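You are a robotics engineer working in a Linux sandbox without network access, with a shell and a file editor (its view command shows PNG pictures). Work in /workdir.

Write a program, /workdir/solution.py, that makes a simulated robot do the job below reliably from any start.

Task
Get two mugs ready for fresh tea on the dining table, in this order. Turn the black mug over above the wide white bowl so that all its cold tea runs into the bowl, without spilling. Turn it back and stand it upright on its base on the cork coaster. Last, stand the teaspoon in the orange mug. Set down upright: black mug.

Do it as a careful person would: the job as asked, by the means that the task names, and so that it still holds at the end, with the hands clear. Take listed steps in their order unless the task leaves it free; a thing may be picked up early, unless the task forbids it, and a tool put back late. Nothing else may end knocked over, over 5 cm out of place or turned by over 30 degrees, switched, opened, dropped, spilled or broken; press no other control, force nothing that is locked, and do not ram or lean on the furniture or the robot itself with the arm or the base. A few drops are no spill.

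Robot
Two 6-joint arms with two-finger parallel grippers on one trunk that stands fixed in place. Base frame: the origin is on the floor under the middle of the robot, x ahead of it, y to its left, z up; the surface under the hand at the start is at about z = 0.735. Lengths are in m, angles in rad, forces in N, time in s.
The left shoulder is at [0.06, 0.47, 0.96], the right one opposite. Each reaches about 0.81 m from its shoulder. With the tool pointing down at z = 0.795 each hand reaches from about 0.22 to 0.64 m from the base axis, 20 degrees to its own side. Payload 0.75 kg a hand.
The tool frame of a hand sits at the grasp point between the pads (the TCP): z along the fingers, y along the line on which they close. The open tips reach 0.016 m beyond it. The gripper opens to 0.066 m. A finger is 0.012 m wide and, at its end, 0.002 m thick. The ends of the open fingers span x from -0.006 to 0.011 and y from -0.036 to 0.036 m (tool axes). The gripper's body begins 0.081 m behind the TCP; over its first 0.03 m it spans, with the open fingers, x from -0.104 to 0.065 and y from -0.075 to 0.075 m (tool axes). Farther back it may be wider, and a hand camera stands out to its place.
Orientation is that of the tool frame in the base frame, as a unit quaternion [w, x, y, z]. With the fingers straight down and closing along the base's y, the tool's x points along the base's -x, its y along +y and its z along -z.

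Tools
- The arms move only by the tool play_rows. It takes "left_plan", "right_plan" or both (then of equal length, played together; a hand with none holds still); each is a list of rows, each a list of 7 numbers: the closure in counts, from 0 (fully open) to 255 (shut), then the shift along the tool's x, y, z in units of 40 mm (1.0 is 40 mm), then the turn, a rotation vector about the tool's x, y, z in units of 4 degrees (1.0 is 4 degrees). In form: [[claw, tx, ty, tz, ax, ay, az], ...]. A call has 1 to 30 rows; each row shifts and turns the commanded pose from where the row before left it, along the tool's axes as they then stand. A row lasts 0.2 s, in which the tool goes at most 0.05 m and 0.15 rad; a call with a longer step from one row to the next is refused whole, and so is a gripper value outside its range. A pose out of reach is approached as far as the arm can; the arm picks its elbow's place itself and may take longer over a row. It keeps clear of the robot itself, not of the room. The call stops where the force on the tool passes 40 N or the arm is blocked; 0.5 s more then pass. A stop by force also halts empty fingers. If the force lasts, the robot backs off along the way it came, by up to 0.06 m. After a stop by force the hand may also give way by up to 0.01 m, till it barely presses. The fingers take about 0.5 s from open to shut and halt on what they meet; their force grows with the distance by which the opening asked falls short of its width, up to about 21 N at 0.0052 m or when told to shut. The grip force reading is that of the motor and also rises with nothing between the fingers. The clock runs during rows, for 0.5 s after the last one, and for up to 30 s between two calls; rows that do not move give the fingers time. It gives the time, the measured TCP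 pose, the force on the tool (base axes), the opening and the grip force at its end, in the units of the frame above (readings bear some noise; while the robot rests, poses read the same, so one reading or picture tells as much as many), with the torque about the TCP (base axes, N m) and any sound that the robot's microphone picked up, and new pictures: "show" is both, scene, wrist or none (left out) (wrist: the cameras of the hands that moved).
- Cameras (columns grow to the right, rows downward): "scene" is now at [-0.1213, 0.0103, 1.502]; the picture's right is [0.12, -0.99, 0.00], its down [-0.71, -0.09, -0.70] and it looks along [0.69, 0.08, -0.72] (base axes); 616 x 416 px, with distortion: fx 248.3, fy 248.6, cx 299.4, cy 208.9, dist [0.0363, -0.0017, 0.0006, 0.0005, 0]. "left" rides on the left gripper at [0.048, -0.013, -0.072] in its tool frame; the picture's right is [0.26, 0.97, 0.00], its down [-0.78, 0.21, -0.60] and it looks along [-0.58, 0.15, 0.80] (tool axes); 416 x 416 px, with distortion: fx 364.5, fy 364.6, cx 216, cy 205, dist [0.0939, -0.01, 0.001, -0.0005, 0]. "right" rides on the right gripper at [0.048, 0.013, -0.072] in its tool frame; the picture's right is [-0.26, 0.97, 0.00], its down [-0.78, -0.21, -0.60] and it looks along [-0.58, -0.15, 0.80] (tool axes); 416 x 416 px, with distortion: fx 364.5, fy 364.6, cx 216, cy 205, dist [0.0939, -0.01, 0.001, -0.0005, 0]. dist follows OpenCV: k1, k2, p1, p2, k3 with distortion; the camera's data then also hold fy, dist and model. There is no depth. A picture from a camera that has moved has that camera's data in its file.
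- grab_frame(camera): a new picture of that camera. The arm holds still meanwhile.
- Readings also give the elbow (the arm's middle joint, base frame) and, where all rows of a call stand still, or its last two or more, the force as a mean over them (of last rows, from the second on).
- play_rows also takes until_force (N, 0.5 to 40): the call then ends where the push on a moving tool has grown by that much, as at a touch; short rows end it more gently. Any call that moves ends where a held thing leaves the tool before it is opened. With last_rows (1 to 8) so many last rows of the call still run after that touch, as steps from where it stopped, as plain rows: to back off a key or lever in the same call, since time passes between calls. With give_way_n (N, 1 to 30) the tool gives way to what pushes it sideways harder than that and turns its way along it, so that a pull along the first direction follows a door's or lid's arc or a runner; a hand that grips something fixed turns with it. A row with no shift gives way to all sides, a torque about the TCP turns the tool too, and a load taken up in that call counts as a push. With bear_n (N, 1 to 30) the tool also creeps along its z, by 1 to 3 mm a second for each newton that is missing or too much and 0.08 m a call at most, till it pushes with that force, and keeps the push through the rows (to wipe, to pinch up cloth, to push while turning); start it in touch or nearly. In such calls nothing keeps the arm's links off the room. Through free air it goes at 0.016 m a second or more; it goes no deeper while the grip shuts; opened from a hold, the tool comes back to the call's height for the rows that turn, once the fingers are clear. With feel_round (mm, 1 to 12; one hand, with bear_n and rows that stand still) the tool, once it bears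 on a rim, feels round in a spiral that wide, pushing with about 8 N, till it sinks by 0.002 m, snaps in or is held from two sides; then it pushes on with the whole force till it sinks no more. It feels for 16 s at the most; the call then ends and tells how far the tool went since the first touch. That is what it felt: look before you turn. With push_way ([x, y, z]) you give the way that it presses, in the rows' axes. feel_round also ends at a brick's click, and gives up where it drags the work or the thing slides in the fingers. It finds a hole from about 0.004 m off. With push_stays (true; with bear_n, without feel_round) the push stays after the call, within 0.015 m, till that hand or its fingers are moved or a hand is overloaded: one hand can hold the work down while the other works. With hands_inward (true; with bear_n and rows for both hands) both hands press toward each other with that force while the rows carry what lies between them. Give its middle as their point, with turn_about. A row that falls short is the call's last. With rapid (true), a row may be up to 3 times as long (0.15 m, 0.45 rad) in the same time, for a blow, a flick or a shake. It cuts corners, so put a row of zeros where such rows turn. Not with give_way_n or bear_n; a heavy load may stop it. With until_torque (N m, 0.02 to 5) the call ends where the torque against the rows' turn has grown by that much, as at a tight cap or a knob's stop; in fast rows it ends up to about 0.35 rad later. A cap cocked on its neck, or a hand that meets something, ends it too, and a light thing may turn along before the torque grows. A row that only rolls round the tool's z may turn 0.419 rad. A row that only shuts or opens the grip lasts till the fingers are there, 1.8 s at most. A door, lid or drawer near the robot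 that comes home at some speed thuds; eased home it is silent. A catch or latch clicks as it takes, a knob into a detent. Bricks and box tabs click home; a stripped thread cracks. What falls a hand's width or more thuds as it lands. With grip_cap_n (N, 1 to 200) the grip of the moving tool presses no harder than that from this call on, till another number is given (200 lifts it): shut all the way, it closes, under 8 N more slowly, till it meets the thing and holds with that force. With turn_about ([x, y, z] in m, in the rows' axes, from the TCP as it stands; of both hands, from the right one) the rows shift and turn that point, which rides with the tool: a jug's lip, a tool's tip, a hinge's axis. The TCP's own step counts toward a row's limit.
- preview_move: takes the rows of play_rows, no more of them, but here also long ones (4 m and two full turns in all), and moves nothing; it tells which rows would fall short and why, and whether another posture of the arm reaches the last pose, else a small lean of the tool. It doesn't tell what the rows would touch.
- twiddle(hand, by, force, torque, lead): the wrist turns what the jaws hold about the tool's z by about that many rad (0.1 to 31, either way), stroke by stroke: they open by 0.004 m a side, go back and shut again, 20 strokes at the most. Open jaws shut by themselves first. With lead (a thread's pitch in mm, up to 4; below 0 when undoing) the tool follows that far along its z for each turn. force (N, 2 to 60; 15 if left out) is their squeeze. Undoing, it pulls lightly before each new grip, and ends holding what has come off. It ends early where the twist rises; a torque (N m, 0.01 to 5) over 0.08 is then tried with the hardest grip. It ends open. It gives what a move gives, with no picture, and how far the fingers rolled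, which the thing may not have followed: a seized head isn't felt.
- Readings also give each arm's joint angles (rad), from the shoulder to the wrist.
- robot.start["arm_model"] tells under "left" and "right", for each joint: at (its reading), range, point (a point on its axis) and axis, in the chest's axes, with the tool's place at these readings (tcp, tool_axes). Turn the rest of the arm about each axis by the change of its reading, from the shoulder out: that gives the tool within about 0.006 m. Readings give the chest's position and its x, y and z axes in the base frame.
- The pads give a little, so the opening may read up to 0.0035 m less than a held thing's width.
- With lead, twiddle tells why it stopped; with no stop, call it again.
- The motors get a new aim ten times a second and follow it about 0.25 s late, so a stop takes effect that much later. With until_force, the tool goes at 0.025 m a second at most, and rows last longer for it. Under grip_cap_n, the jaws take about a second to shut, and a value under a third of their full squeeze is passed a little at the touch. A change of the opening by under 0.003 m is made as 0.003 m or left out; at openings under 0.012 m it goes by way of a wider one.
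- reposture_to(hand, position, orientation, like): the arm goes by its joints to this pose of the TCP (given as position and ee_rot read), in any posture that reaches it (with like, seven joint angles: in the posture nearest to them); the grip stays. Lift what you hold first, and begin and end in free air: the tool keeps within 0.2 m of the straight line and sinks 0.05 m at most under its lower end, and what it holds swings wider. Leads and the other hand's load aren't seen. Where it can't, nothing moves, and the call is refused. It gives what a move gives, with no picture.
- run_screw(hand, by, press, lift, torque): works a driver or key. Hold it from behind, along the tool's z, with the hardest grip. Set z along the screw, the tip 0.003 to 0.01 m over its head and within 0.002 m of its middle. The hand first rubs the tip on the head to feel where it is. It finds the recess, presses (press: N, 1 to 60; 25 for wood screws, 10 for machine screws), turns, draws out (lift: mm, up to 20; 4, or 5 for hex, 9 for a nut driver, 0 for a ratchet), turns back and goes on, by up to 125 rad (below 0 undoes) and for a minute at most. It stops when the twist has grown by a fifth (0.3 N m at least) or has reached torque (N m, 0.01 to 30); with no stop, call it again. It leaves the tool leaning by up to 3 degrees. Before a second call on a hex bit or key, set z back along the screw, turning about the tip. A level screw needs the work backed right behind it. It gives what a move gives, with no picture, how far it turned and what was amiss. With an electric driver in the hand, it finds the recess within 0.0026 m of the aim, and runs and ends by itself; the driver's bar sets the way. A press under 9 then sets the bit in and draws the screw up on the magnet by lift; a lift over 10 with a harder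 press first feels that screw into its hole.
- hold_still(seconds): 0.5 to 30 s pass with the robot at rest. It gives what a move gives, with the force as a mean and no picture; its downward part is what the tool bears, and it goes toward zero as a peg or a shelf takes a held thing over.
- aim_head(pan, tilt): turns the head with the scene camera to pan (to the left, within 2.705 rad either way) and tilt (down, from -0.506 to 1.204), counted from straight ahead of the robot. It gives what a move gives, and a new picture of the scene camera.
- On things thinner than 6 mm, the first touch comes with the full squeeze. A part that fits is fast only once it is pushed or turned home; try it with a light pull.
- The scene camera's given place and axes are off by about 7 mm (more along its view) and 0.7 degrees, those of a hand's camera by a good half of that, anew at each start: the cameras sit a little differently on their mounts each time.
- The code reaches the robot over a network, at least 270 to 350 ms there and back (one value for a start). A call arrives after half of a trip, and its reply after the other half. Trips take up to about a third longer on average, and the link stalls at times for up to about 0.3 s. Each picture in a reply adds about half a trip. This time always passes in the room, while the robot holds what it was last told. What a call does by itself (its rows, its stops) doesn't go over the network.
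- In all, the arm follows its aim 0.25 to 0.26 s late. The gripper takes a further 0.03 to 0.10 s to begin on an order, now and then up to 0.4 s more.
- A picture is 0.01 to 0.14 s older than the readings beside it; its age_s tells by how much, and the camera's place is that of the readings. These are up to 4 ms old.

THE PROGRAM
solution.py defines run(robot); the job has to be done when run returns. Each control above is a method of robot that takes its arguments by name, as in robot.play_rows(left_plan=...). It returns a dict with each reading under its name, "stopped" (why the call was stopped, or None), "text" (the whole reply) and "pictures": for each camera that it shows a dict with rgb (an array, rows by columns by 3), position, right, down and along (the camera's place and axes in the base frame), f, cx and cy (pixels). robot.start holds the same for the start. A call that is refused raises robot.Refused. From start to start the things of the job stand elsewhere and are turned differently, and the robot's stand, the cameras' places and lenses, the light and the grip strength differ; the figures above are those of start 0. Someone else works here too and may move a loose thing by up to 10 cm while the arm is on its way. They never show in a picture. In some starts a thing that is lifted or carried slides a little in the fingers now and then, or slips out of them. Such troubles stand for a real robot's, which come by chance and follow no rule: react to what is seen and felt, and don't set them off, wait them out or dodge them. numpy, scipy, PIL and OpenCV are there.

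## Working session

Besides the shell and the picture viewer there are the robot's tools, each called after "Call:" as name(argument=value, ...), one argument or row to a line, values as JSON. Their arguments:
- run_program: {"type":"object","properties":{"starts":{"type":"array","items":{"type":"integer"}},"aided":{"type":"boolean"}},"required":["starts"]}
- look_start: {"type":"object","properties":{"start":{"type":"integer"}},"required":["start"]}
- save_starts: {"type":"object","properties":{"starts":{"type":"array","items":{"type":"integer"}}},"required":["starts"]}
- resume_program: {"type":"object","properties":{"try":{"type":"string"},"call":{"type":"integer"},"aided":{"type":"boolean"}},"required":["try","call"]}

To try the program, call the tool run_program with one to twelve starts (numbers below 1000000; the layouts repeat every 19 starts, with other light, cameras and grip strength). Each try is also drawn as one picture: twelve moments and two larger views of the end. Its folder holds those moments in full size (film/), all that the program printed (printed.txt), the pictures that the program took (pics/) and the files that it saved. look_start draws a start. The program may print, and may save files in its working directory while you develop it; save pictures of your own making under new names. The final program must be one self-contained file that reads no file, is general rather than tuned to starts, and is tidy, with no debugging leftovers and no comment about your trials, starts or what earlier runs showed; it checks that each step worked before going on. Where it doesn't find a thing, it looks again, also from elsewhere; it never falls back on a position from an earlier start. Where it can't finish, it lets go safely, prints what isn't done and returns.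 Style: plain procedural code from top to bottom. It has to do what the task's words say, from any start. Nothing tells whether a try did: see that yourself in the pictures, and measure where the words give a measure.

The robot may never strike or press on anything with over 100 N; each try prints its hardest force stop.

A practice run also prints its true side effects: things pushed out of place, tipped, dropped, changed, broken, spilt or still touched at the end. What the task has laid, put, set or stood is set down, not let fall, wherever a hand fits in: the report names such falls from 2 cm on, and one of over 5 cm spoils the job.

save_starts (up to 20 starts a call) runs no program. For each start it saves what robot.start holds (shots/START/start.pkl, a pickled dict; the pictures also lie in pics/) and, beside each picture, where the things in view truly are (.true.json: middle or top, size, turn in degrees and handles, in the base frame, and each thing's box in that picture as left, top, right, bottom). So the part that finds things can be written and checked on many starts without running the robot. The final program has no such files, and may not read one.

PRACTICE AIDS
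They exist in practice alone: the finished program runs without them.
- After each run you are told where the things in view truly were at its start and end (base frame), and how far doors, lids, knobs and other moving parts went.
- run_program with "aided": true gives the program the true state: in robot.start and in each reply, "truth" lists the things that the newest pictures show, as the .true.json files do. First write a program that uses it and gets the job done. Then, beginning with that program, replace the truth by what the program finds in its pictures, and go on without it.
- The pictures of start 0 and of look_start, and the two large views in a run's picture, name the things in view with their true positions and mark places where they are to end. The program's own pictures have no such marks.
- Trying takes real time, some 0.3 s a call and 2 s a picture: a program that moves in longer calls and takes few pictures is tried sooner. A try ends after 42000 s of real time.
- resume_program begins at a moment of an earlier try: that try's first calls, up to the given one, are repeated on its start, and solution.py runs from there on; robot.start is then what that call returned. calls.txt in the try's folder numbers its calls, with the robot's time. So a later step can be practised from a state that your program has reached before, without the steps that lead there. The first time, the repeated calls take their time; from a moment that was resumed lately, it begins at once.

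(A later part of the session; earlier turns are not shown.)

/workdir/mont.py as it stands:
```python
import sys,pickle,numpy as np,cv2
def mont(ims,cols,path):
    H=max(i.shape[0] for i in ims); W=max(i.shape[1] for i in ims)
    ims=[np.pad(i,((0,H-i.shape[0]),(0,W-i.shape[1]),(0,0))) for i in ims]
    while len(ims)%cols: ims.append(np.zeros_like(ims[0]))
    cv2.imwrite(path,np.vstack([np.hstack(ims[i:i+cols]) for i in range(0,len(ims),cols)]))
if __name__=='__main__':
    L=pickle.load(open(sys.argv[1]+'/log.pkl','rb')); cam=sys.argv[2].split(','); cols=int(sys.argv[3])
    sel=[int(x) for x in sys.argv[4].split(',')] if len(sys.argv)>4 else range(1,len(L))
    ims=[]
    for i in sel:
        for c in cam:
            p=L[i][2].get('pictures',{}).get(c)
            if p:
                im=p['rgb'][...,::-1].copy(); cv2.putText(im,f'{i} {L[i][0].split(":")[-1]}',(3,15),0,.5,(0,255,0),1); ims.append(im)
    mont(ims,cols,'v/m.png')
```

Call:
run_program(
  starts=[5000,5001,5002,5003,5004,5005,5006,5007,5008,5009],
)

```text
start 5000: the program ran to its end; ended at 258 s after 143 calls; force stops 0; side effects: none; picture: runs/038_start5000/film.png
truly, at the start (base frame, m): coffee mug middle [0.298, 0.166, 0.781], turned -134.0 degrees; noodle bowl middle [0.479, -0.022, 0.773], turned -172.0 degrees; cork coaster middle [0.536, 0.163, 0.738], turned -156.0 degrees; teaspoon middle [0.359, -0.289, 0.74], turned -51.0 degrees; autumn mug middle [0.525, -0.226, 0.788], turned -102.0 degrees; oilcloth clip middle [0.232, -0.38, 0.723], turned 90.0 degrees
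truly, at the end (base frame, m): coffee mug middle [0.539, 0.139, 0.787], turned -74.0 degrees; noodle bowl middle [0.479, -0.022, 0.773], turned -172.0 degrees; cork coaster middle [0.538, 0.162, 0.738], turned -156.0 degrees; teaspoon middle [0.539, -0.219, 0.802], turned 55.0 degrees; autumn mug middle [0.525, -0.226, 0.788], turned -102.0 degrees; plastic box lid middle [0.625, -0.425, 0.988], turned 130.0 degrees; plastic tub middle [0.445, -0.51, 0.805], turned 90.0 degrees; oilcloth clip middle [0.232, -0.38, 0.723], turned 90.0 degrees
Trouble: the black mug has slid in the fingers
The job is done.

start 5001: the program ran to its end; ended at 223 s after 119 calls; force stops 0; side effects: none; picture: runs/038_start5001/film.png
truly, at the start (base frame, m): coffee mug middle [0.539, 0.255, 0.781], turned -24.0 degrees; noodle bowl middle [0.553, 0.013, 0.773], turned -9.0 degrees; cork coaster middle [0.586, 0.389, 0.738], turned 1.0 degrees; teaspoon middle [0.386, -0.122, 0.74], turned -162.0 degrees; autumn mug middle [0.618, -0.162, 0.788], turned 162.0 degrees; oilcloth clip middle [0.282, -0.33, 0.723], turned 90.0 degrees
truly, at the end (base frame, m): coffee mug middle [0.603, 0.386, 0.787], turned 0.0 degrees; noodle bowl middle [0.553, 0.013, 0.773], turned -9.0 degrees; cork coaster middle [0.585, 0.39, 0.738], turned 1.0 degrees; teaspoon middle [0.64, -0.17, 0.797], turned 87.0 degrees; autumn mug middle [0.618, -0.162, 0.788], turned 162.0 degrees; plastic tub middle [0.495, -0.46, 0.805], turned 90.0 degrees; oilcloth clip middle [0.282, -0.33, 0.723], turned 90.0 degrees
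The job is done.

start 5002: the program ran to its end; ended at 274 s after 146 calls; force stops 0; side effects: none; picture: runs/038_start5002/film.png
truly, at the start (base frame, m): coffee mug middle [0.349, 0.066, 0.781], turned 157.0 degrees; noodle bowl middle [0.593, 0.056, 0.773], turned 176.0 degrees; cork coaster middle [0.485, 0.294, 0.738], turned -132.0 degrees; teaspoon middle [0.443, -0.298, 0.74], turned 163.0 degrees; autumn mug middle [0.625, -0.234, 0.788], turned -170.0 degrees; oilcloth clip middle [0.282, -0.38, 0.723], turned 90.0 degrees
truly, at the end (base frame, m): coffee mug middle [0.467, 0.287, 0.787], turned -169.0 degrees; noodle bowl middle [0.593, 0.056, 0.773], turned 176.0 degrees; cork coaster middle [0.485, 0.294, 0.738], turned -132.0 degrees; teaspoon middle [0.647, -0.232, 0.796], turned 87.0 degrees; autumn mug middle [0.625, -0.234, 0.788], turned -170.0 degrees; plastic tub middle [0.495, -0.51, 0.805], turned 90.0 degrees; oilcloth clip middle [0.282, -0.38, 0.723], turned 90.0 degrees; plastic box lid middle [0.675, -0.425, 0.988], turned 130.0 degrees
Trouble: the right arm was stopped (stopped in row 5 (right hand): the held thing left the tool; the commanded pose is now the measured one)
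The job is done.

start 5003: the program ran to its end; ended at 200 s after 104 calls; force stops 0; side effects: none; picture: runs/038_start5003/film.png
truly, at the start (base frame, m): coffee mug middle [0.415, 0.151, 0.781], turned 43.0 degrees; noodle bowl middle [0.448, -0.071, 0.773], turned -88.0 degrees; cork coaster middle [0.565, 0.315, 0.738], turned -67.0 degrees; teaspoon middle [0.414, -0.41, 0.74], turned -40.0 degrees; autumn mug middle [0.515, -0.256, 0.788], turned 173.0 degrees; plastic box lid middle [0.675, -0.475, 0.988], turned 130.0 degrees; oilcloth clip middle [0.282, -0.43, 0.723], turned 90.0 degrees; plastic tub middle [0.495, -0.56, 0.805], turned 90.0 degrees
truly, at the end (base frame, m): coffee mug middle [0.554, 0.329, 0.787], turned 122.0 degrees; noodle bowl middle [0.448, -0.071, 0.773], turned -88.0 degrees; cork coaster middle [0.567, 0.313, 0.738], turned -67.0 degrees; teaspoon middle [0.539, -0.272, 0.802], turned 19.0 degrees; autumn mug middle [0.515, -0.256, 0.788], turned 173.0 degrees; oilcloth clip middle [0.282, -0.43, 0.723], turned 90.0 degrees; plastic tub middle [0.495, -0.56, 0.805], turned 90.0 degrees; plastic box lid middle [0.675, -0.475, 0.988], turned 130.0 degrees
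The job is done.

start 5004: the program ran to its end; ended at 208 s after 109 calls; force stops 0; side effects: none; picture: runs/038_start5004/film.png
truly, at the start (base frame, m): coffee mug middle [0.311, 0.125, 0.781], turned 106.0 degrees; noodle bowl middle [0.498, 0.035, 0.773], turned 0.0 degrees; cork coaster middle [0.63, 0.262, 0.738], turned 176.0 degrees; teaspoon middle [0.353, -0.274, 0.74], turned -56.0 degrees; autumn mug middle [0.537, -0.208, 0.788], turned -164.0 degrees; plastic box lid middle [0.625, -0.425, 0.988], turned 130.0 degrees; oilcloth clip middle [0.232, -0.38, 0.723], turned 90.0 degrees
truly, at the end (base frame, m): coffee mug middle [0.61, 0.264, 0.787], turned 151.0 degrees; noodle bowl middle [0.498, 0.035, 0.773], turned 0.0 degrees; cork coaster middle [0.631, 0.261, 0.738], turned 176.0 degrees; teaspoon middle [0.565, -0.211, 0.801], turned 49.0 degrees; autumn mug middle [0.537, -0.208, 0.788], turned -164.0 degrees; plastic tub middle [0.445, -0.51, 0.805], turned 90.0 degrees; plastic box lid middle [0.625, -0.425, 0.988], turned 130.0 degrees; oilcloth clip middle [0.232, -0.38, 0.723], turned 90.0 degrees
The job is done.

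start 5005: the program ran to its end; ended at 205 s after 107 calls; force stops 0; side effects: none; picture: runs/038_start5005/film.png
truly, at the start (base frame, m): coffee mug middle [0.401, 0.169, 0.781], turned 74.0 degrees; noodle bowl middle [0.509, -0.017, 0.773], turned 171.0 degrees; cork coaster middle [0.554, 0.176, 0.738], turned -116.0 degrees; teaspoon middle [0.301, -0.324, 0.74], turned -164.0 degrees; autumn mug middle [0.604, -0.2, 0.788], turned -148.0 degrees; oilcloth clip middle [0.232, -0.38, 0.723], turned 90.0 degrees; plastic box lid middle [0.625, -0.425, 0.988], turned 130.0 degrees; plastic tub middle [0.445, -0.51, 0.805], turned 90.0 degrees
truly, at the end (base frame, m): coffee mug middle [0.547, 0.19, 0.787], turned 111.0 degrees; noodle bowl middle [0.509, -0.017, 0.773], turned 171.0 degrees; cork coaster middle [0.556, 0.175, 0.738], turned -116.0 degrees; teaspoon middle [0.633, -0.193, 0.801], turned 85.0 degrees; autumn mug middle [0.604, -0.2, 0.788], turned -148.0 degrees; plastic box lid middle [0.625, -0.425, 0.988], turned 130.0 degrees; plastic tub middle [0.445, -0.51, 0.805], turned 90.0 degrees; oilcloth clip middle [0.232, -0.38, 0.723], turned 90.0 degrees
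The job is done.

start 5006: the program ran to its end; ended at 244 s after 131 calls; force stops 0; side effects: none; picture: runs/038_start5006/film.png
truly, at the start (base frame, m): coffee mug middle [0.385, 0.17, 0.781], turned 132.0 degrees; noodle bowl middle [0.422, -0.028, 0.773], turned -71.0 degrees; cork coaster middle [0.553, 0.162, 0.738], turned -62.0 degrees; teaspoon middle [0.458, -0.283, 0.74], turned -17.0 degrees; autumn mug middle [0.615, -0.208, 0.788], turned 113.0 degrees
truly, at the end (base frame, m): coffee mug middle [0.533, 0.162, 0.787], turned 158.0 degrees; noodle bowl middle [0.422, -0.028, 0.773], turned -71.0 degrees; cork coaster middle [0.554, 0.161, 0.738], turned -62.0 degrees; teaspoon middle [0.634, -0.232, 0.801], turned 62.0 degrees; autumn mug middle [0.615, -0.208, 0.788], turned 113.0 degrees; plastic box lid middle [0.625, -0.425, 0.988], turned 130.0 degrees; plastic tub middle [0.445, -0.51, 0.805], turned 90.0 degrees; oilcloth clip middle [0.232, -0.38, 0.723], turned 90.0 degrees
Trouble: the left arm was stopped (stopped in row 4 (left hand): the held thing left the tool; the commanded pose is now the measured one)
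The job is done.

start 5007: the program ran to its end; ended at 202 s after 105 calls; force stops 0; side effects: none; picture: runs/038_start5007/film.png
truly, at the start (base frame, m): coffee mug middle [0.327, 0.149, 0.781], turned -150.0 degrees; noodle bowl middle [0.537, -0.02, 0.773], turned 26.0 degrees; cork coaster middle [0.53, 0.204, 0.738], turned -59.0 degrees; teaspoon middle [0.298, -0.297, 0.74], turned -167.0 degrees; autumn mug middle [0.558, -0.231, 0.788], turned -72.0 degrees; plastic box lid middle [0.625, -0.425, 0.988], turned 130.0 degrees; oilcloth clip middle [0.232, -0.38, 0.723], turned 90.0 degrees; plastic tub middle [0.445, -0.51, 0.805], turned 90.0 degrees
truly, at the end (base frame, m): coffee mug middle [0.534, 0.182, 0.787], turned -72.0 degrees; noodle bowl middle [0.537, -0.02, 0.773], turned 26.0 degrees; cork coaster middle [0.531, 0.203, 0.738], turned -59.0 degrees; teaspoon middle [0.555, -0.216, 0.797], turned 58.0 degrees; autumn mug middle [0.558, -0.231, 0.788], turned -72.0 degrees; plastic box lid middle [0.625, -0.425, 0.988], turned 130.0 degrees; plastic tub middle [0.445, -0.51, 0.805], turned 90.0 degrees; oilcloth clip middle [0.232, -0.38, 0.723], turned 90.0 degrees
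The job is done.

start 5008: the program ran to its end; ended at 327 s after 185 calls; force stops 0; side effects: none; picture: runs/038_start5008/film.png
truly, at the start (base frame, m): coffee mug middle [0.399, 0.207, 0.781], turned -74.0 degrees; noodle bowl middle [0.412, 0.005, 0.773], turned 80.0 degrees; cork coaster middle [0.665, 0.261, 0.738], turned 25.0 degrees; teaspoon middle [0.395, -0.279, 0.74], turned 3.0 degrees; autumn mug middle [0.577, -0.236, 0.788], turned 24.0 degrees; plastic box lid middle [0.625, -0.425, 0.988], turned 130.0 degrees; oilcloth clip middle [0.232, -0.38, 0.723], turned 90.0 degrees
truly, at the end (base frame, m): coffee mug middle [0.685, 0.256, 0.787], turned -16.0 degrees; noodle bowl middle [0.412, 0.005, 0.773], turned 80.0 degrees; cork coaster middle [0.666, 0.26, 0.738], turned 25.0 degrees; teaspoon middle [0.581, -0.246, 0.805], turned 81.0 degrees; autumn mug middle [0.577, -0.236, 0.788], turned 24.0 degrees; plastic box lid middle [0.625, -0.425, 0.988], turned 130.0 degrees; plastic tub middle [0.445, -0.51, 0.805], turned 90.0 degrees; oilcloth clip middle [0.232, -0.38, 0.723], turned 90.0 degrees
Trouble: the right arm was stopped (stopped in row 6 (right hand): the held thing left the tool; the commanded pose is now the measured one)
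The job is done.

start 5009: the program ran to its end; ended at 331 s after 173 calls; force stops 0; side effects: none; picture: runs/038_start5009/film.png
truly, at the start (base frame, m): coffee mug middle [0.357, 0.144, 0.781], turned -110.0 degrees; noodle bowl middle [0.551, -0.001, 0.773], turned -79.0 degrees; cork coaster middle [0.508, 0.393, 0.738], turned 173.0 degrees; teaspoon middle [0.318, -0.136, 0.74], turned 94.0 degrees; autumn mug middle [0.588, -0.239, 0.788], turned -130.0 degrees; oilcloth clip middle [0.232, -0.33, 0.723], turned 90.0 degrees
truly, at the end (base frame, m): coffee mug middle [0.512, 0.374, 0.787], turned -50.0 degrees; noodle bowl middle [0.551, -0.001, 0.773], turned -79.0 degrees; cork coaster middle [0.508, 0.393, 0.738], turned 172.0 degrees; teaspoon middle [0.604, -0.226, 0.797], turned 66.0 degrees; autumn mug middle [0.588, -0.239, 0.788], turned -130.0 degrees; plastic tub middle [0.445, -0.46, 0.805], turned 90.0 degrees; plastic box lid middle [0.625, -0.375, 0.988], turned 130.0 degrees; oilcloth clip middle [0.232, -0.33, 0.723], turned 90.0 degrees
Trouble: the left hand has no grip
Trouble: the left arm was stopped (stopped in row 1 (left hand): the held thing left the tool; the commanded pose is now the measured one)
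Trouble: the left arm was stopped (stopped in row 5 (left hand): the held thing left the tool; the commanded pose is now the measured one)
Trouble: the teaspoon is out of sight
The job is done.
```

```bash
cd /workdir; ls runs/038_start5000 runs/038_start5000/film; python - <<'E'
import cv2,glob,numpy as np
from mont import mont
im=cv2.imread('runs/038_start5000/film.png'); print(im.shape)
E
python - <<'E'
import numpy as np
R=[(5000,.539,.139,-74,.538,.162,.539,-.219,.525,-.226,-102),(5001,.603,.386,0,.585,.39,.64,-.17,.618,-.162,162),(5002,.467,.287,-169,.485,.294,.647,-.232,.625,-.234,-170),(5003,.554,.329,122,.567,.313,.539,-.272,.515,-.256,173),(5004,.61,.264,151,.631,.261,.565,-.211,.537,-.208,-164),(5005,.547,.19,111,.556,.175,.633,-.193,.604,-.2,-148),(5006,.533,.162,158,.554,.161,.634,-.232,.615,-.208,113),(5007,.534,.182,-72,.531,.203,.555,-.216,.558,-.231,-72),(5008,.685,.256,-16,.666,.26,.581,-.246,.577,-.236,24),(5009,.512,.374,-50,.508,.393,.604,-.226,.588,-.239,-130)]
h=lambda a:np.array([np.cos(np.radians(a)),np.sin(np.radians(a))])
for s,mx,my,ma,cx,cy,sx,sy,ox,oy,oa in R:
    print(s,'mug axis off coaster centre %.0f mm'%(1e3*np.linalg.norm([mx-cx,my-cy]-.0195*h(ma))),' spoon middle off orange axis %.0f mm'%(1e3*np.linalg.norm([sx-ox,sy-oy]+.0195*h(oa))))
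E
```

```text
runs/038_start5000:
calls.txt
film
film.png
pics
printed.txt
solution.py

runs/038_start5000/film:
00_0s.png
01_23s.png
02_34s.png
03_56s.png
04_77s.png
05_95s.png
06_110s.png
07_142s.png
08_173s.png
09_198s.png
10_224s.png
11_258s.png
(1000, 1280, 3)
5000 mug axis off coaster centre 6 mm  spoon middle off orange axis 16 mm
5001 mug axis off coaster centre 4 mm  spoon middle off orange axis 4 mm
5002 mug axis off coaster centre 3 mm  spoon middle off orange axis 3 mm
5003 mug axis off coaster centre 3 mm  spoon middle off orange axis 14 mm
5004 mug axis off coaster centre 8 mm  spoon middle off orange axis 12 mm
5005 mug axis off coaster centre 4 mm  spoon middle off orange axis 13 mm
5006 mug axis off coaster centre 7 mm  spoon middle off orange axis 13 mm
5007 mug axis off coaster centre 4 mm  spoon middle off orange axis 5 mm
5008 mug axis off coaster centre 1 mm  spoon middle off orange axis 22 mm
5009 mug axis off coaster centre 9 mm  spoon middle off orange axis 4 mm
```

View /workdir/runs/038_start5009/film.png

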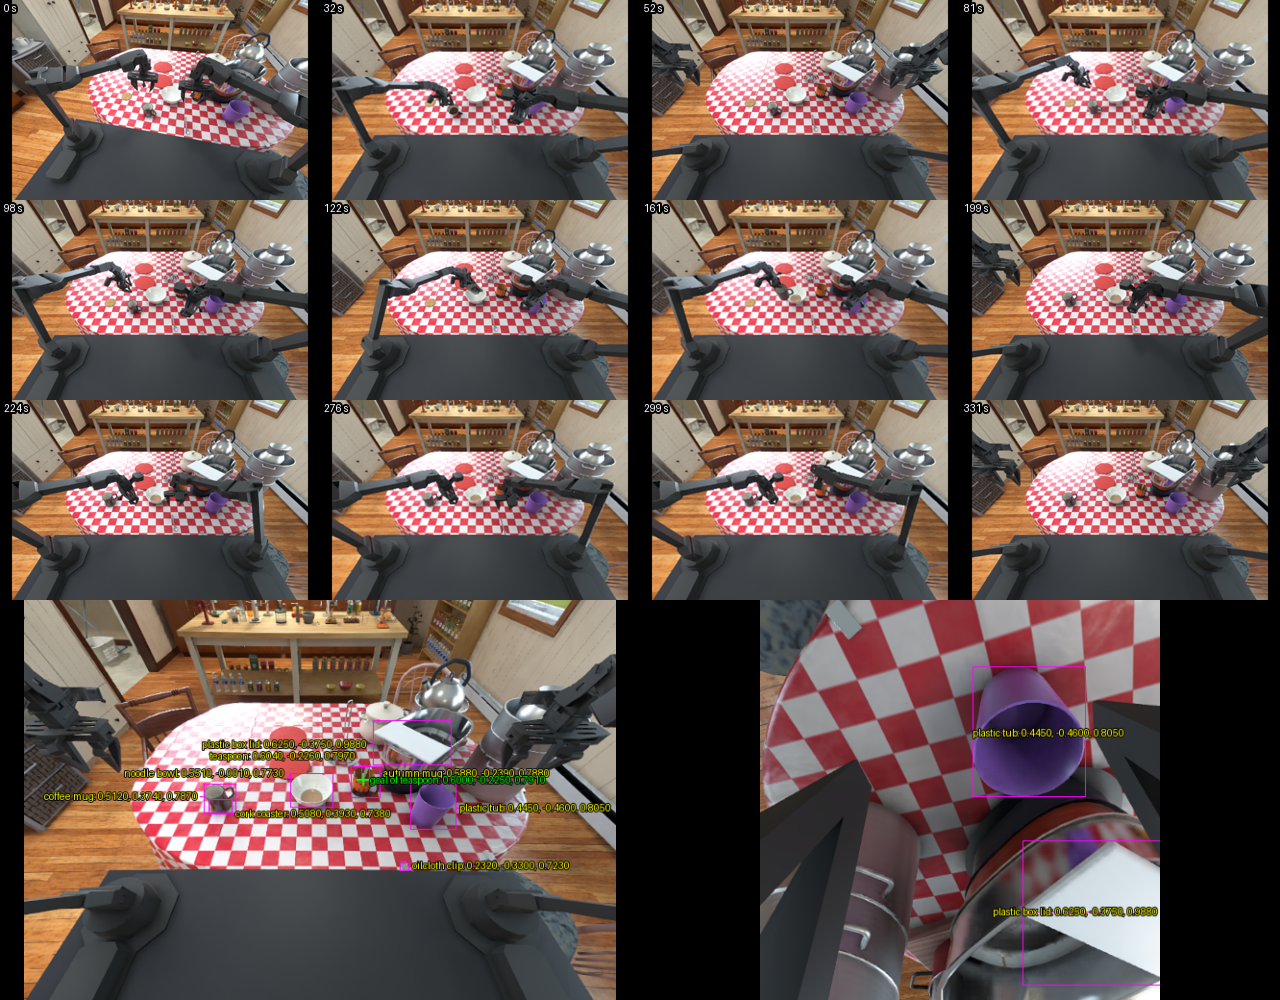

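```bash
cd /workdir; cat > t83.py <<'E'
import cv2,glob,sys,numpy as np
from mont import mont
ims=[]
for d in sorted(glob.glob('runs/'+sys.argv[1]+'*')):
    a=cv2.imread(sorted(glob.glob(d+'/film/*.png'))[-1]); a=cv2.resize(a[140:260,180:420],(560,280),interpolation=cv2.INTER_CUBIC)
    b=cv2.resize(cv2.imread(sorted(glob.glob(d+'/pics/*left.png'))[-1]),(280,280))
    im=np.hstack([a,b]); cv2.putText(im,d[-4:],(3,18),0,.7,(0,160,0),2); ims.append(im)
cv2.imwrite('v/m.png',np.vstack([np.hstack(ims[i:i+2]) for i in range(0,len(ims)-1,2)]))
E
python t83.py 038
```

```text
(no output)
```

View /workdir/v/m.png

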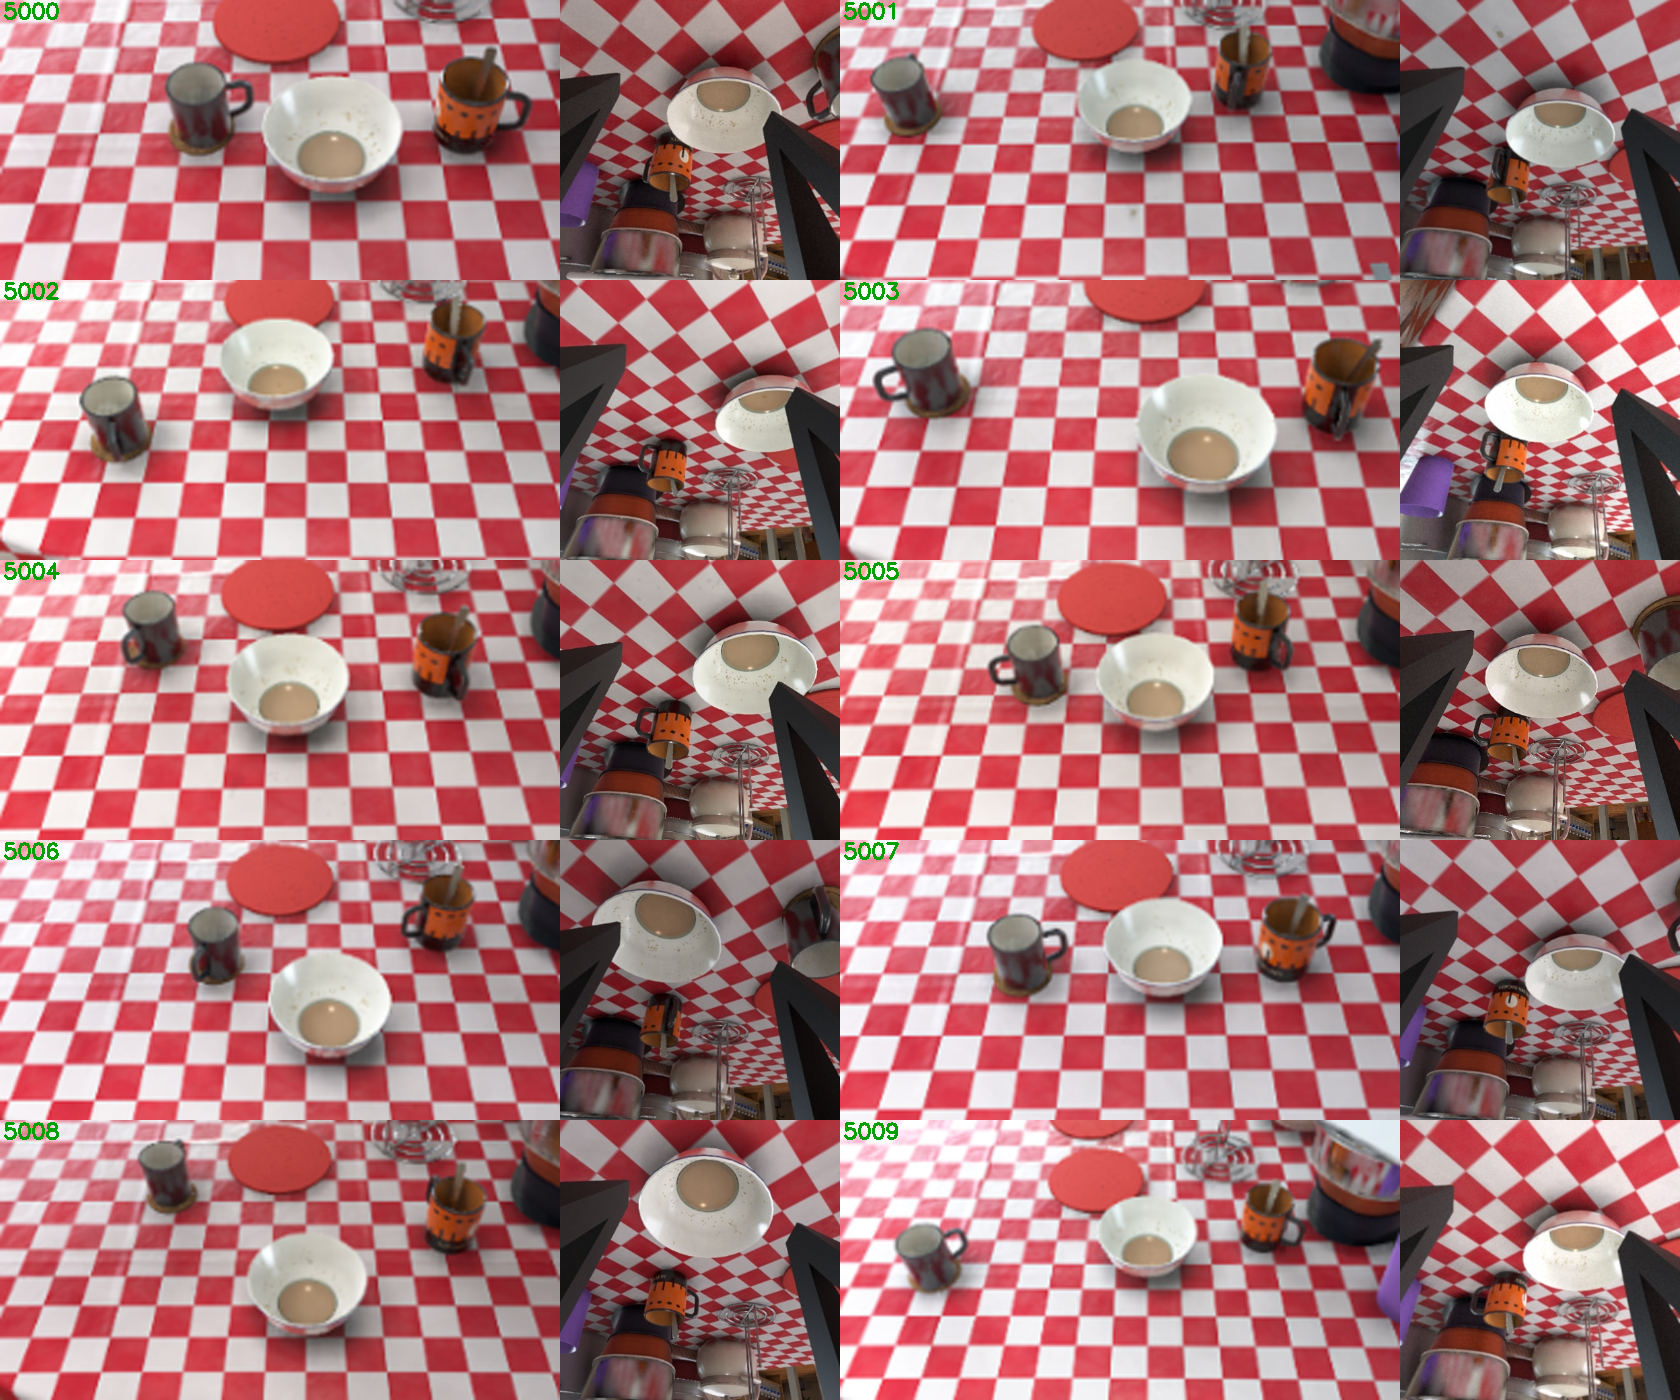

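```bash
cd /workdir; ls runs/038_start5000/pics | grep png | head -20 | tr '\n' ' '; python - <<'E'
import cv2,glob
from mont import mont
fs=[f for f in sorted(glob.glob('runs/038_start5000/pics/*right.png'))][2:6]
ims=[]
for f in fs:
    im=cv2.imread(f); cv2.putText(im,f.split('/')[-1],(3,15),0,.5,(0,255,0),1); ims.append(im)
mont(ims,4,'v/m.png')
E
cmp solution.py final_v3.py && echo same
```

```text
000_left.png 000_right.png 000_scene.png 002_right.png 005_scene.png 009_left.png 010_scene.png 012_left.png 013_scene.png 019_right.png 020_scene.png 048_scene.png 052_left.png 053_scene.png 055_left.png 056_scene.png 062_right.png 063_scene.png 069_right.png 070_scene.png same
```

View /workdir/v/m.png

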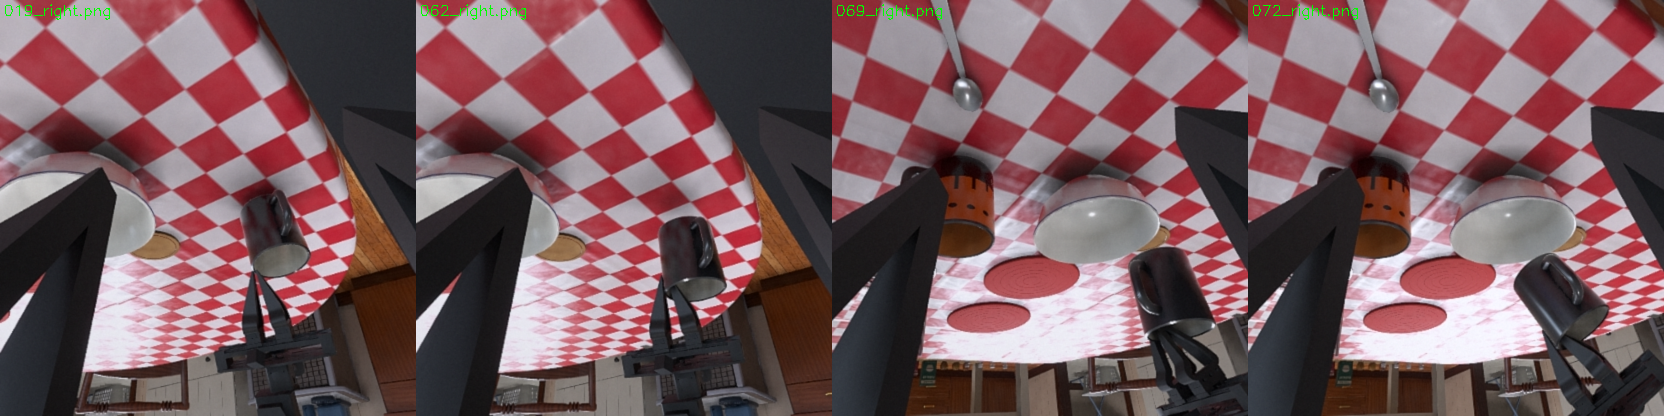

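Call:
run_program(
  starts=[5010,5011,5012,5013,5014,5015,5016,5017,5018],
)

```text
start 5010: the program ran to its end; ended at 207 s after 106 calls; force stops 0; side effects: none; picture: runs/039_start5010/film.png
truly, at the start (base frame, m): coffee mug middle [0.331, 0.179, 0.781], turned -34.0 degrees; noodle bowl middle [0.472, -0.022, 0.773], turned 15.0 degrees; cork coaster middle [0.625, 0.295, 0.738], turned -86.0 degrees; teaspoon middle [0.338, -0.287, 0.74], turned 67.0 degrees; autumn mug middle [0.566, -0.228, 0.788], turned -12.0 degrees; oilcloth clip middle [0.232, -0.38, 0.723], turned 90.0 degrees; plastic box lid middle [0.625, -0.425, 0.988], turned 130.0 degrees
truly, at the end (base frame, m): coffee mug middle [0.607, 0.301, 0.787], turned 129.0 degrees; noodle bowl middle [0.472, -0.022, 0.773], turned 15.0 degrees; cork coaster middle [0.625, 0.295, 0.738], turned -86.0 degrees; teaspoon middle [0.56, -0.231, 0.801], turned 65.0 degrees; autumn mug middle [0.566, -0.228, 0.788], turned -12.0 degrees; plastic tub middle [0.445, -0.51, 0.805], turned 90.0 degrees; plastic box lid middle [0.625, -0.425, 0.988], turned 130.0 degrees; oilcloth clip middle [0.232, -0.38, 0.723], turned 90.0 degrees
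The job is done.

start 5011: the program ran to its end; ended at 268 s after 138 calls; force stops 0; side effects: none; picture: runs/039_start5011/film.png
truly, at the start (base frame, m): coffee mug middle [0.425, 0.186, 0.781], turned -148.0 degrees; noodle bowl middle [0.46, -0.028, 0.773], turned 167.0 degrees; cork coaster middle [0.626, 0.309, 0.738], turned 117.0 degrees; teaspoon middle [0.404, -0.244, 0.74], turned 153.0 degrees; autumn mug middle [0.625, -0.242, 0.788], turned 14.0 degrees; plastic box lid middle [0.625, -0.425, 0.988], turned 130.0 degrees; oilcloth clip middle [0.232, -0.38, 0.723], turned 90.0 degrees
truly, at the end (base frame, m): coffee mug middle [0.633, 0.29, 0.787], turned -59.0 degrees; noodle bowl middle [0.46, -0.028, 0.773], turned 167.0 degrees; cork coaster middle [0.627, 0.308, 0.738], turned 117.0 degrees; teaspoon middle [0.623, -0.254, 0.803], turned 66.0 degrees; autumn mug middle [0.625, -0.242, 0.788], turned 14.0 degrees; plastic box lid middle [0.625, -0.425, 0.988], turned 130.0 degrees; plastic tub middle [0.445, -0.51, 0.805], turned 90.0 degrees; oilcloth clip middle [0.232, -0.38, 0.723], turned 90.0 degrees
The job is done.

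start 5012: the program ran to its end; ended at 192 s after 106 calls; force stops 0; side effects: none; picture: runs/039_start5012/film.png
truly, at the start (base frame, m): coffee mug middle [0.309, 0.138, 0.781], turned -139.0 degrees; noodle bowl middle [0.539, 0.043, 0.773], turned 159.0 degrees; cork coaster middle [0.489, 0.336, 0.738], turned -132.0 degrees; teaspoon middle [0.428, -0.268, 0.74], turned -95.0 degrees; autumn mug middle [0.631, -0.22, 0.788], turned 8.0 degrees; oilcloth clip middle [0.232, -0.38, 0.723], turned 90.0 degrees; plastic box lid middle [0.625, -0.425, 0.988], turned 130.0 degrees
truly, at the end (base frame, m): coffee mug middle [0.493, 0.312, 0.787], turned -62.0 degrees; noodle bowl middle [0.539, 0.043, 0.773], turned 159.0 degrees; cork coaster middle [0.491, 0.335, 0.738], turned -132.0 degrees; teaspoon middle [0.621, -0.228, 0.799], turned 63.0 degrees; autumn mug middle [0.631, -0.22, 0.788], turned 8.0 degrees; plastic box lid middle [0.625, -0.425, 0.988], turned 130.0 degrees; plastic tub middle [0.445, -0.51, 0.805], turned 90.0 degrees; oilcloth clip middle [0.232, -0.38, 0.723], turned 90.0 degrees
The job is done.

start 5013: the program ran to its end; ended at 202 s after 104 calls; force stops 0; side effects: none; picture: runs/039_start5013/film.png
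truly, at the start (base frame, m): coffee mug middle [0.327, 0.145, 0.781], turned 38.0 degrees; noodle bowl middle [0.537, -0.027, 0.773], turned -73.0 degrees; cork coaster middle [0.576, 0.194, 0.738], turned -93.0 degrees; teaspoon middle [0.357, -0.176, 0.74], turned 173.0 degrees; autumn mug middle [0.506, -0.233, 0.788], turned -85.0 degrees; oilcloth clip middle [0.232, -0.38, 0.723], turned 90.0 degrees
truly, at the end (base frame, m): coffee mug middle [0.562, 0.205, 0.787], turned 112.0 degrees; noodle bowl middle [0.537, -0.027, 0.773], turned -73.0 degrees; cork coaster middle [0.575, 0.194, 0.738], turned -93.0 degrees; teaspoon middle [0.514, -0.227, 0.802], turned 45.0 degrees; autumn mug middle [0.506, -0.233, 0.788], turned -85.0 degrees; plastic box lid middle [0.625, -0.425, 0.988], turned 130.0 degrees; plastic tub middle [0.445, -0.51, 0.805], turned 90.0 degrees; oilcloth clip middle [0.232, -0.38, 0.723], turned 90.0 degrees
The job is done.

start 5014: the program ran to its end; ended at 348 s after 187 calls; force stops 0; side effects: none; picture: runs/039_start5014/film.png
truly, at the start (base frame, m): coffee mug middle [0.353, 0.243, 0.781], turned -151.0 degrees; noodle bowl middle [0.409, -0.025, 0.773], turned 160.0 degrees; cork coaster middle [0.631, 0.281, 0.738], turned -125.0 degrees; teaspoon middle [0.422, -0.216, 0.74], turned -137.0 degrees; autumn mug middle [0.629, -0.24, 0.788], turned 163.0 degrees; oilcloth clip middle [0.232, -0.38, 0.723], turned 90.0 degrees
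truly, at the end (base frame, m): coffee mug middle [0.636, 0.261, 0.787], turned -61.0 degrees; noodle bowl middle [0.409, -0.025, 0.773], turned 160.0 degrees; cork coaster middle [0.631, 0.281, 0.738], turned -126.0 degrees; teaspoon middle [0.662, -0.26, 0.805], turned 62.0 degrees; autumn mug middle [0.629, -0.24, 0.788], turned 163.0 degrees; plastic box lid middle [0.625, -0.425, 0.988], turned 130.0 degrees; plastic tub middle [0.445, -0.51, 0.805], turned 90.0 degrees; oilcloth clip middle [0.232, -0.38, 0.723], turned 90.0 degrees
Trouble: the left arm was stopped (stopped in row 4 (left hand): the held thing left the tool; the commanded pose is now the measured one)
Trouble: the right arm was stopped (stopped in row 6 (right hand): the held thing left the tool; the commanded pose is now the measured one)
The job is done.

start 5015: the program ran to its end; ended at 204 s after 104 calls; force stops 0; side effects: none; picture: runs/039_start5015/film.png
truly, at the start (base frame, m): coffee mug middle [0.354, 0.211, 0.781], turned -8.0 degrees; noodle bowl middle [0.417, 0.032, 0.773], turned 5.0 degrees; cork coaster middle [0.581, 0.352, 0.738], turned 115.0 degrees; teaspoon middle [0.389, -0.218, 0.74], turned -131.0 degrees; autumn mug middle [0.552, -0.182, 0.788], turned 166.0 degrees; oilcloth clip middle [0.232, -0.33, 0.723], turned 90.0 degrees
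truly, at the end (base frame, m): coffee mug middle [0.569, 0.361, 0.787], turned 133.0 degrees; noodle bowl middle [0.417, 0.032, 0.773], turned 5.0 degrees; cork coaster middle [0.582, 0.351, 0.738], turned 115.0 degrees; teaspoon middle [0.581, -0.193, 0.801], turned 63.0 degrees; autumn mug middle [0.552, -0.182, 0.788], turned 166.0 degrees; plastic tub middle [0.445, -0.46, 0.805], turned 90.0 degrees; plastic box lid middle [0.625, -0.375, 0.988], turned 130.0 degrees; oilcloth clip middle [0.232, -0.33, 0.723], turned 90.0 degrees; oilcloth clip middle [0.283, -0.643, 0.723], turned 90.0 degrees
The job is done.

start 5016: the program ran to its end; ended at 199 s after 105 calls; force stops 0; side effects: none; picture: runs/039_start5016/film.png
truly, at the start (base frame, m): coffee mug middle [0.44, 0.146, 0.781], turned -170.0 degrees; noodle bowl middle [0.419, -0.019, 0.773], turned -172.0 degrees; cork coaster middle [0.504, 0.291, 0.738], turned -117.0 degrees; teaspoon middle [0.355, -0.296, 0.74], turned -7.0 degrees; autumn mug middle [0.508, -0.197, 0.788], turned 16.0 degrees; plastic box lid middle [0.575, -0.425, 0.988], turned 130.0 degrees
truly, at the end (base frame, m): coffee mug middle [0.494, 0.271, 0.787], turned -91.0 degrees; noodle bowl middle [0.419, -0.019, 0.773], turned -172.0 degrees; cork coaster middle [0.503, 0.291, 0.738], turned -118.0 degrees; teaspoon middle [0.503, -0.214, 0.803], turned 49.0 degrees; autumn mug middle [0.508, -0.197, 0.788], turned 17.0 degrees; plastic box lid middle [0.575, -0.425, 0.988], turned 130.0 degrees; plastic tub middle [0.395, -0.51, 0.805], turned 90.0 degrees; steel roasting pan middle [0.66, -0.525, 0.937], turned 130.0 degrees
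The job is done.

start 5017: the program ran to its end; ended at 196 s after 100 calls; force stops 0; side effects: none; picture: runs/039_start5017/film.png
truly, at the start (base frame, m): coffee mug middle [0.477, 0.201, 0.781], turned -50.0 degrees; noodle bowl middle [0.435, -0.007, 0.773], turned 1.0 degrees; cork coaster middle [0.621, 0.27, 0.738], turned 110.0 degrees; teaspoon middle [0.371, -0.232, 0.74], turned -29.0 degrees; autumn mug middle [0.527, -0.172, 0.788], turned 16.0 degrees
truly, at the end (base frame, m): coffee mug middle [0.632, 0.258, 0.787], turned -37.0 degrees; noodle bowl middle [0.435, -0.007, 0.773], turned 1.0 degrees; cork coaster middle [0.621, 0.271, 0.738], turned 110.0 degrees; teaspoon middle [0.521, -0.185, 0.802], turned 50.0 degrees; autumn mug middle [0.527, -0.172, 0.788], turned 16.0 degrees; plastic box lid middle [0.625, -0.425, 0.988], turned 130.0 degrees; plastic tub middle [0.445, -0.51, 0.805], turned 90.0 degrees; oilcloth clip middle [0.232, -0.38, 0.723], turned 90.0 degrees
The job is done.

start 5018: the program ran to its end; ended at 301 s after 177 calls; force stops 0; side effects: none; picture: runs/039_start5018/film.png
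truly, at the start (base frame, m): coffee mug middle [0.324, -0.025, 0.781], turned 151.0 degrees; noodle bowl middle [0.543, -0.065, 0.773], turned -109.0 degrees; cork coaster middle [0.537, 0.224, 0.738], turned 15.0 degrees; teaspoon middle [0.332, -0.351, 0.74], turned 61.0 degrees; autumn mug middle [0.578, -0.272, 0.788], turned 116.0 degrees; plastic box lid middle [0.625, -0.475, 0.988], turned 130.0 degrees; oilcloth clip middle [0.232, -0.43, 0.723], turned 90.0 degrees; plastic tub middle [0.445, -0.56, 0.805], turned 90.0 degrees
truly, at the end (base frame, m): coffee mug middle [0.513, 0.208, 0.787], turned -168.0 degrees; noodle bowl middle [0.543, -0.065, 0.773], turned -109.0 degrees; cork coaster middle [0.537, 0.219, 0.738], turned 13.0 degrees; teaspoon middle [0.599, -0.298, 0.802], turned 64.0 degrees; autumn mug middle [0.578, -0.272, 0.788], turned 116.0 degrees; plastic box lid middle [0.625, -0.475, 0.988], turned 130.0 degrees; plastic tub middle [0.445, -0.56, 0.805], turned 90.0 degrees; oilcloth clip middle [0.232, -0.43, 0.723], turned 90.0 degrees
Trouble: the right arm was stopped (stopped in row 4 (right hand): the held thing left the tool; the commanded pose is now the measured one)
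The job is done.
```

```bash
cd /workdir; cmp solution.py final_v3.py && cmp solution.py runs/039_start5018/solution.py && echo "solution.py is the tested version"
cat > t84.py <<'E'
import cv2,glob,sys,numpy as np
ims=[]
for d in sorted(glob.glob('runs/'+sys.argv[1]+'*')):
    a=cv2.imread(sorted(glob.glob(d+'/film/*.png'))[-1]); a=cv2.resize(a[140:260,180:420],(560,280),interpolation=cv2.INTER_CUBIC)
    b=cv2.resize(cv2.imread(sorted(glob.glob(d+'/pics/*left.png'))[-1]),(280,280))
    im=np.hstack([a,b]); cv2.putText(im,d[-4:],(3,18),0,.7,(0,160,0),2); ims.append(im)
if len(ims)%2: ims.append(ims[0]*0)
cv2.imwrite('v/m.png',np.vstack([np.hstack(ims[i:i+2]) for i in range(0,len(ims),2)]))
E
python t84.py 039
python - <<'E'
import numpy as np
R=[(5010,.607,.301,129,.625,.295,.56,-.231,.566,-.228,-12),(5011,.633,.29,-59,.627,.308,.623,-.254,.625,-.242,14),(5012,.493,.312,-62,.491,.335,.621,-.228,.631,-.22,8),(5013,.562,.205,112,.575,.194,.514,-.227,.506,-.233,-85),(5014,.636,.261,-61,.631,.281,.662,-.26,.629,-.24,163),(5015,.569,.361,133,.582,.351,.581,-.193,.552,-.182,166),(5016,.494,.271,-91,.503,.291,.503,-.214,.508,-.197,17),(5017,.632,.258,-37,.621,.271,.521,-.185,.527,-.172,16),(5018,.513,.208,-168,.537,.219,.599,-.298,.578,-.272,116)]
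h=lambda a:np.array([np.cos(np.radians(a)),np.sin(np.radians(a))])
for s,mx,my,ma,cx,cy,sx,sy,ox,oy,oa in R:
    print(s,'mug axis off coaster centre %.0f mm'%(1e3*np.linalg.norm([mx-cx,my-cy]-.0195*h(ma))),' spoon middle off orange axis %.0f mm'%(1e3*np.linalg.norm([sx-ox,sy-oy]+.0195*h(oa))))
E
grep -H Trouble runs/03[89]*/printed.txt | cut -c1-150
grep -nE "open\(|pickle|truth|print\(|import " solution.py
```

```text
solution.py is the tested version
5010 mug axis off coaster centre 11 mm  spoon middle off orange axis 15 mm
5011 mug axis off coaster centre 4 mm  spoon middle off orange axis 18 mm
5012 mug axis off coaster centre 9 mm  spoon middle off orange axis 11 mm
5013 mug axis off coaster centre 9 mm  spoon middle off orange axis 17 mm
5014 mug axis off coaster centre 5 mm  spoon middle off orange axis 20 mm
5015 mug axis off coaster centre 4 mm  spoon middle off orange axis 12 mm
5016 mug axis off coaster centre 9 mm  spoon middle off orange axis 18 mm
5017 mug axis off coaster centre 5 mm  spoon middle off orange axis 15 mm
5018 mug axis off coaster centre 9 mm  spoon middle off orange axis 15 mm
runs/038_start5000/printed.txt:Trouble: the black mug has slid in the fingers
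runs/038_start5002/printed.txt:Trouble: the right arm was stopped (stopped in row 5 (right hand): the held thing left the tool; the commanded pose is 
runs/038_start5006/printed.txt:Trouble: the left arm was stopped (stopped in row 4 (left hand): the held thing left the tool; the commanded pose is no
runs/038_start5008/printed.txt:Trouble: the right arm was stopped (stopped in row 6 (right hand): the held thing left the tool; the commanded pose is 
runs/038_start5009/printed.txt:Trouble: the left hand has no grip
runs/038_start5009/printed.txt:Trouble: the left arm was stopped (stopped in row 1 (left hand): the held thing left the tool; the commanded pose is no
runs/038_start5009/printed.txt:Trouble: the left arm was stopped (stopped in row 5 (left hand): the held thing left the tool; the commanded pose is no
runs/038_start5009/printed.txt:Trouble: the teaspoon is out of sight
runs/039_start5014/printed.txt:Trouble: the left arm was stopped (stopped in row 4 (left hand): the held thing left the tool; the commanded pose is no
runs/039_start5014/printed.txt:Trouble: the right arm was stopped (stopped in row 6 (right hand): the held thing left the tool; the commanded pose is 
runs/039_start5018/printed.txt:Trouble: the right arm was stopped (stopped in row 4 (right hand): the held thing left the tool; the commanded pose is 
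8:import cv2
9:import numpy as np
10:from scipy import ndimage
11:from scipy.optimize import least_squares
12:from scipy.spatial.transform import Rotation
1344:            print("Trouble:", trouble)
1355:        print("The hands could not be taken away.")
1356:    print("Not done: " + "; ".join(words for _, words in steps) if steps else "The job is done.")
```

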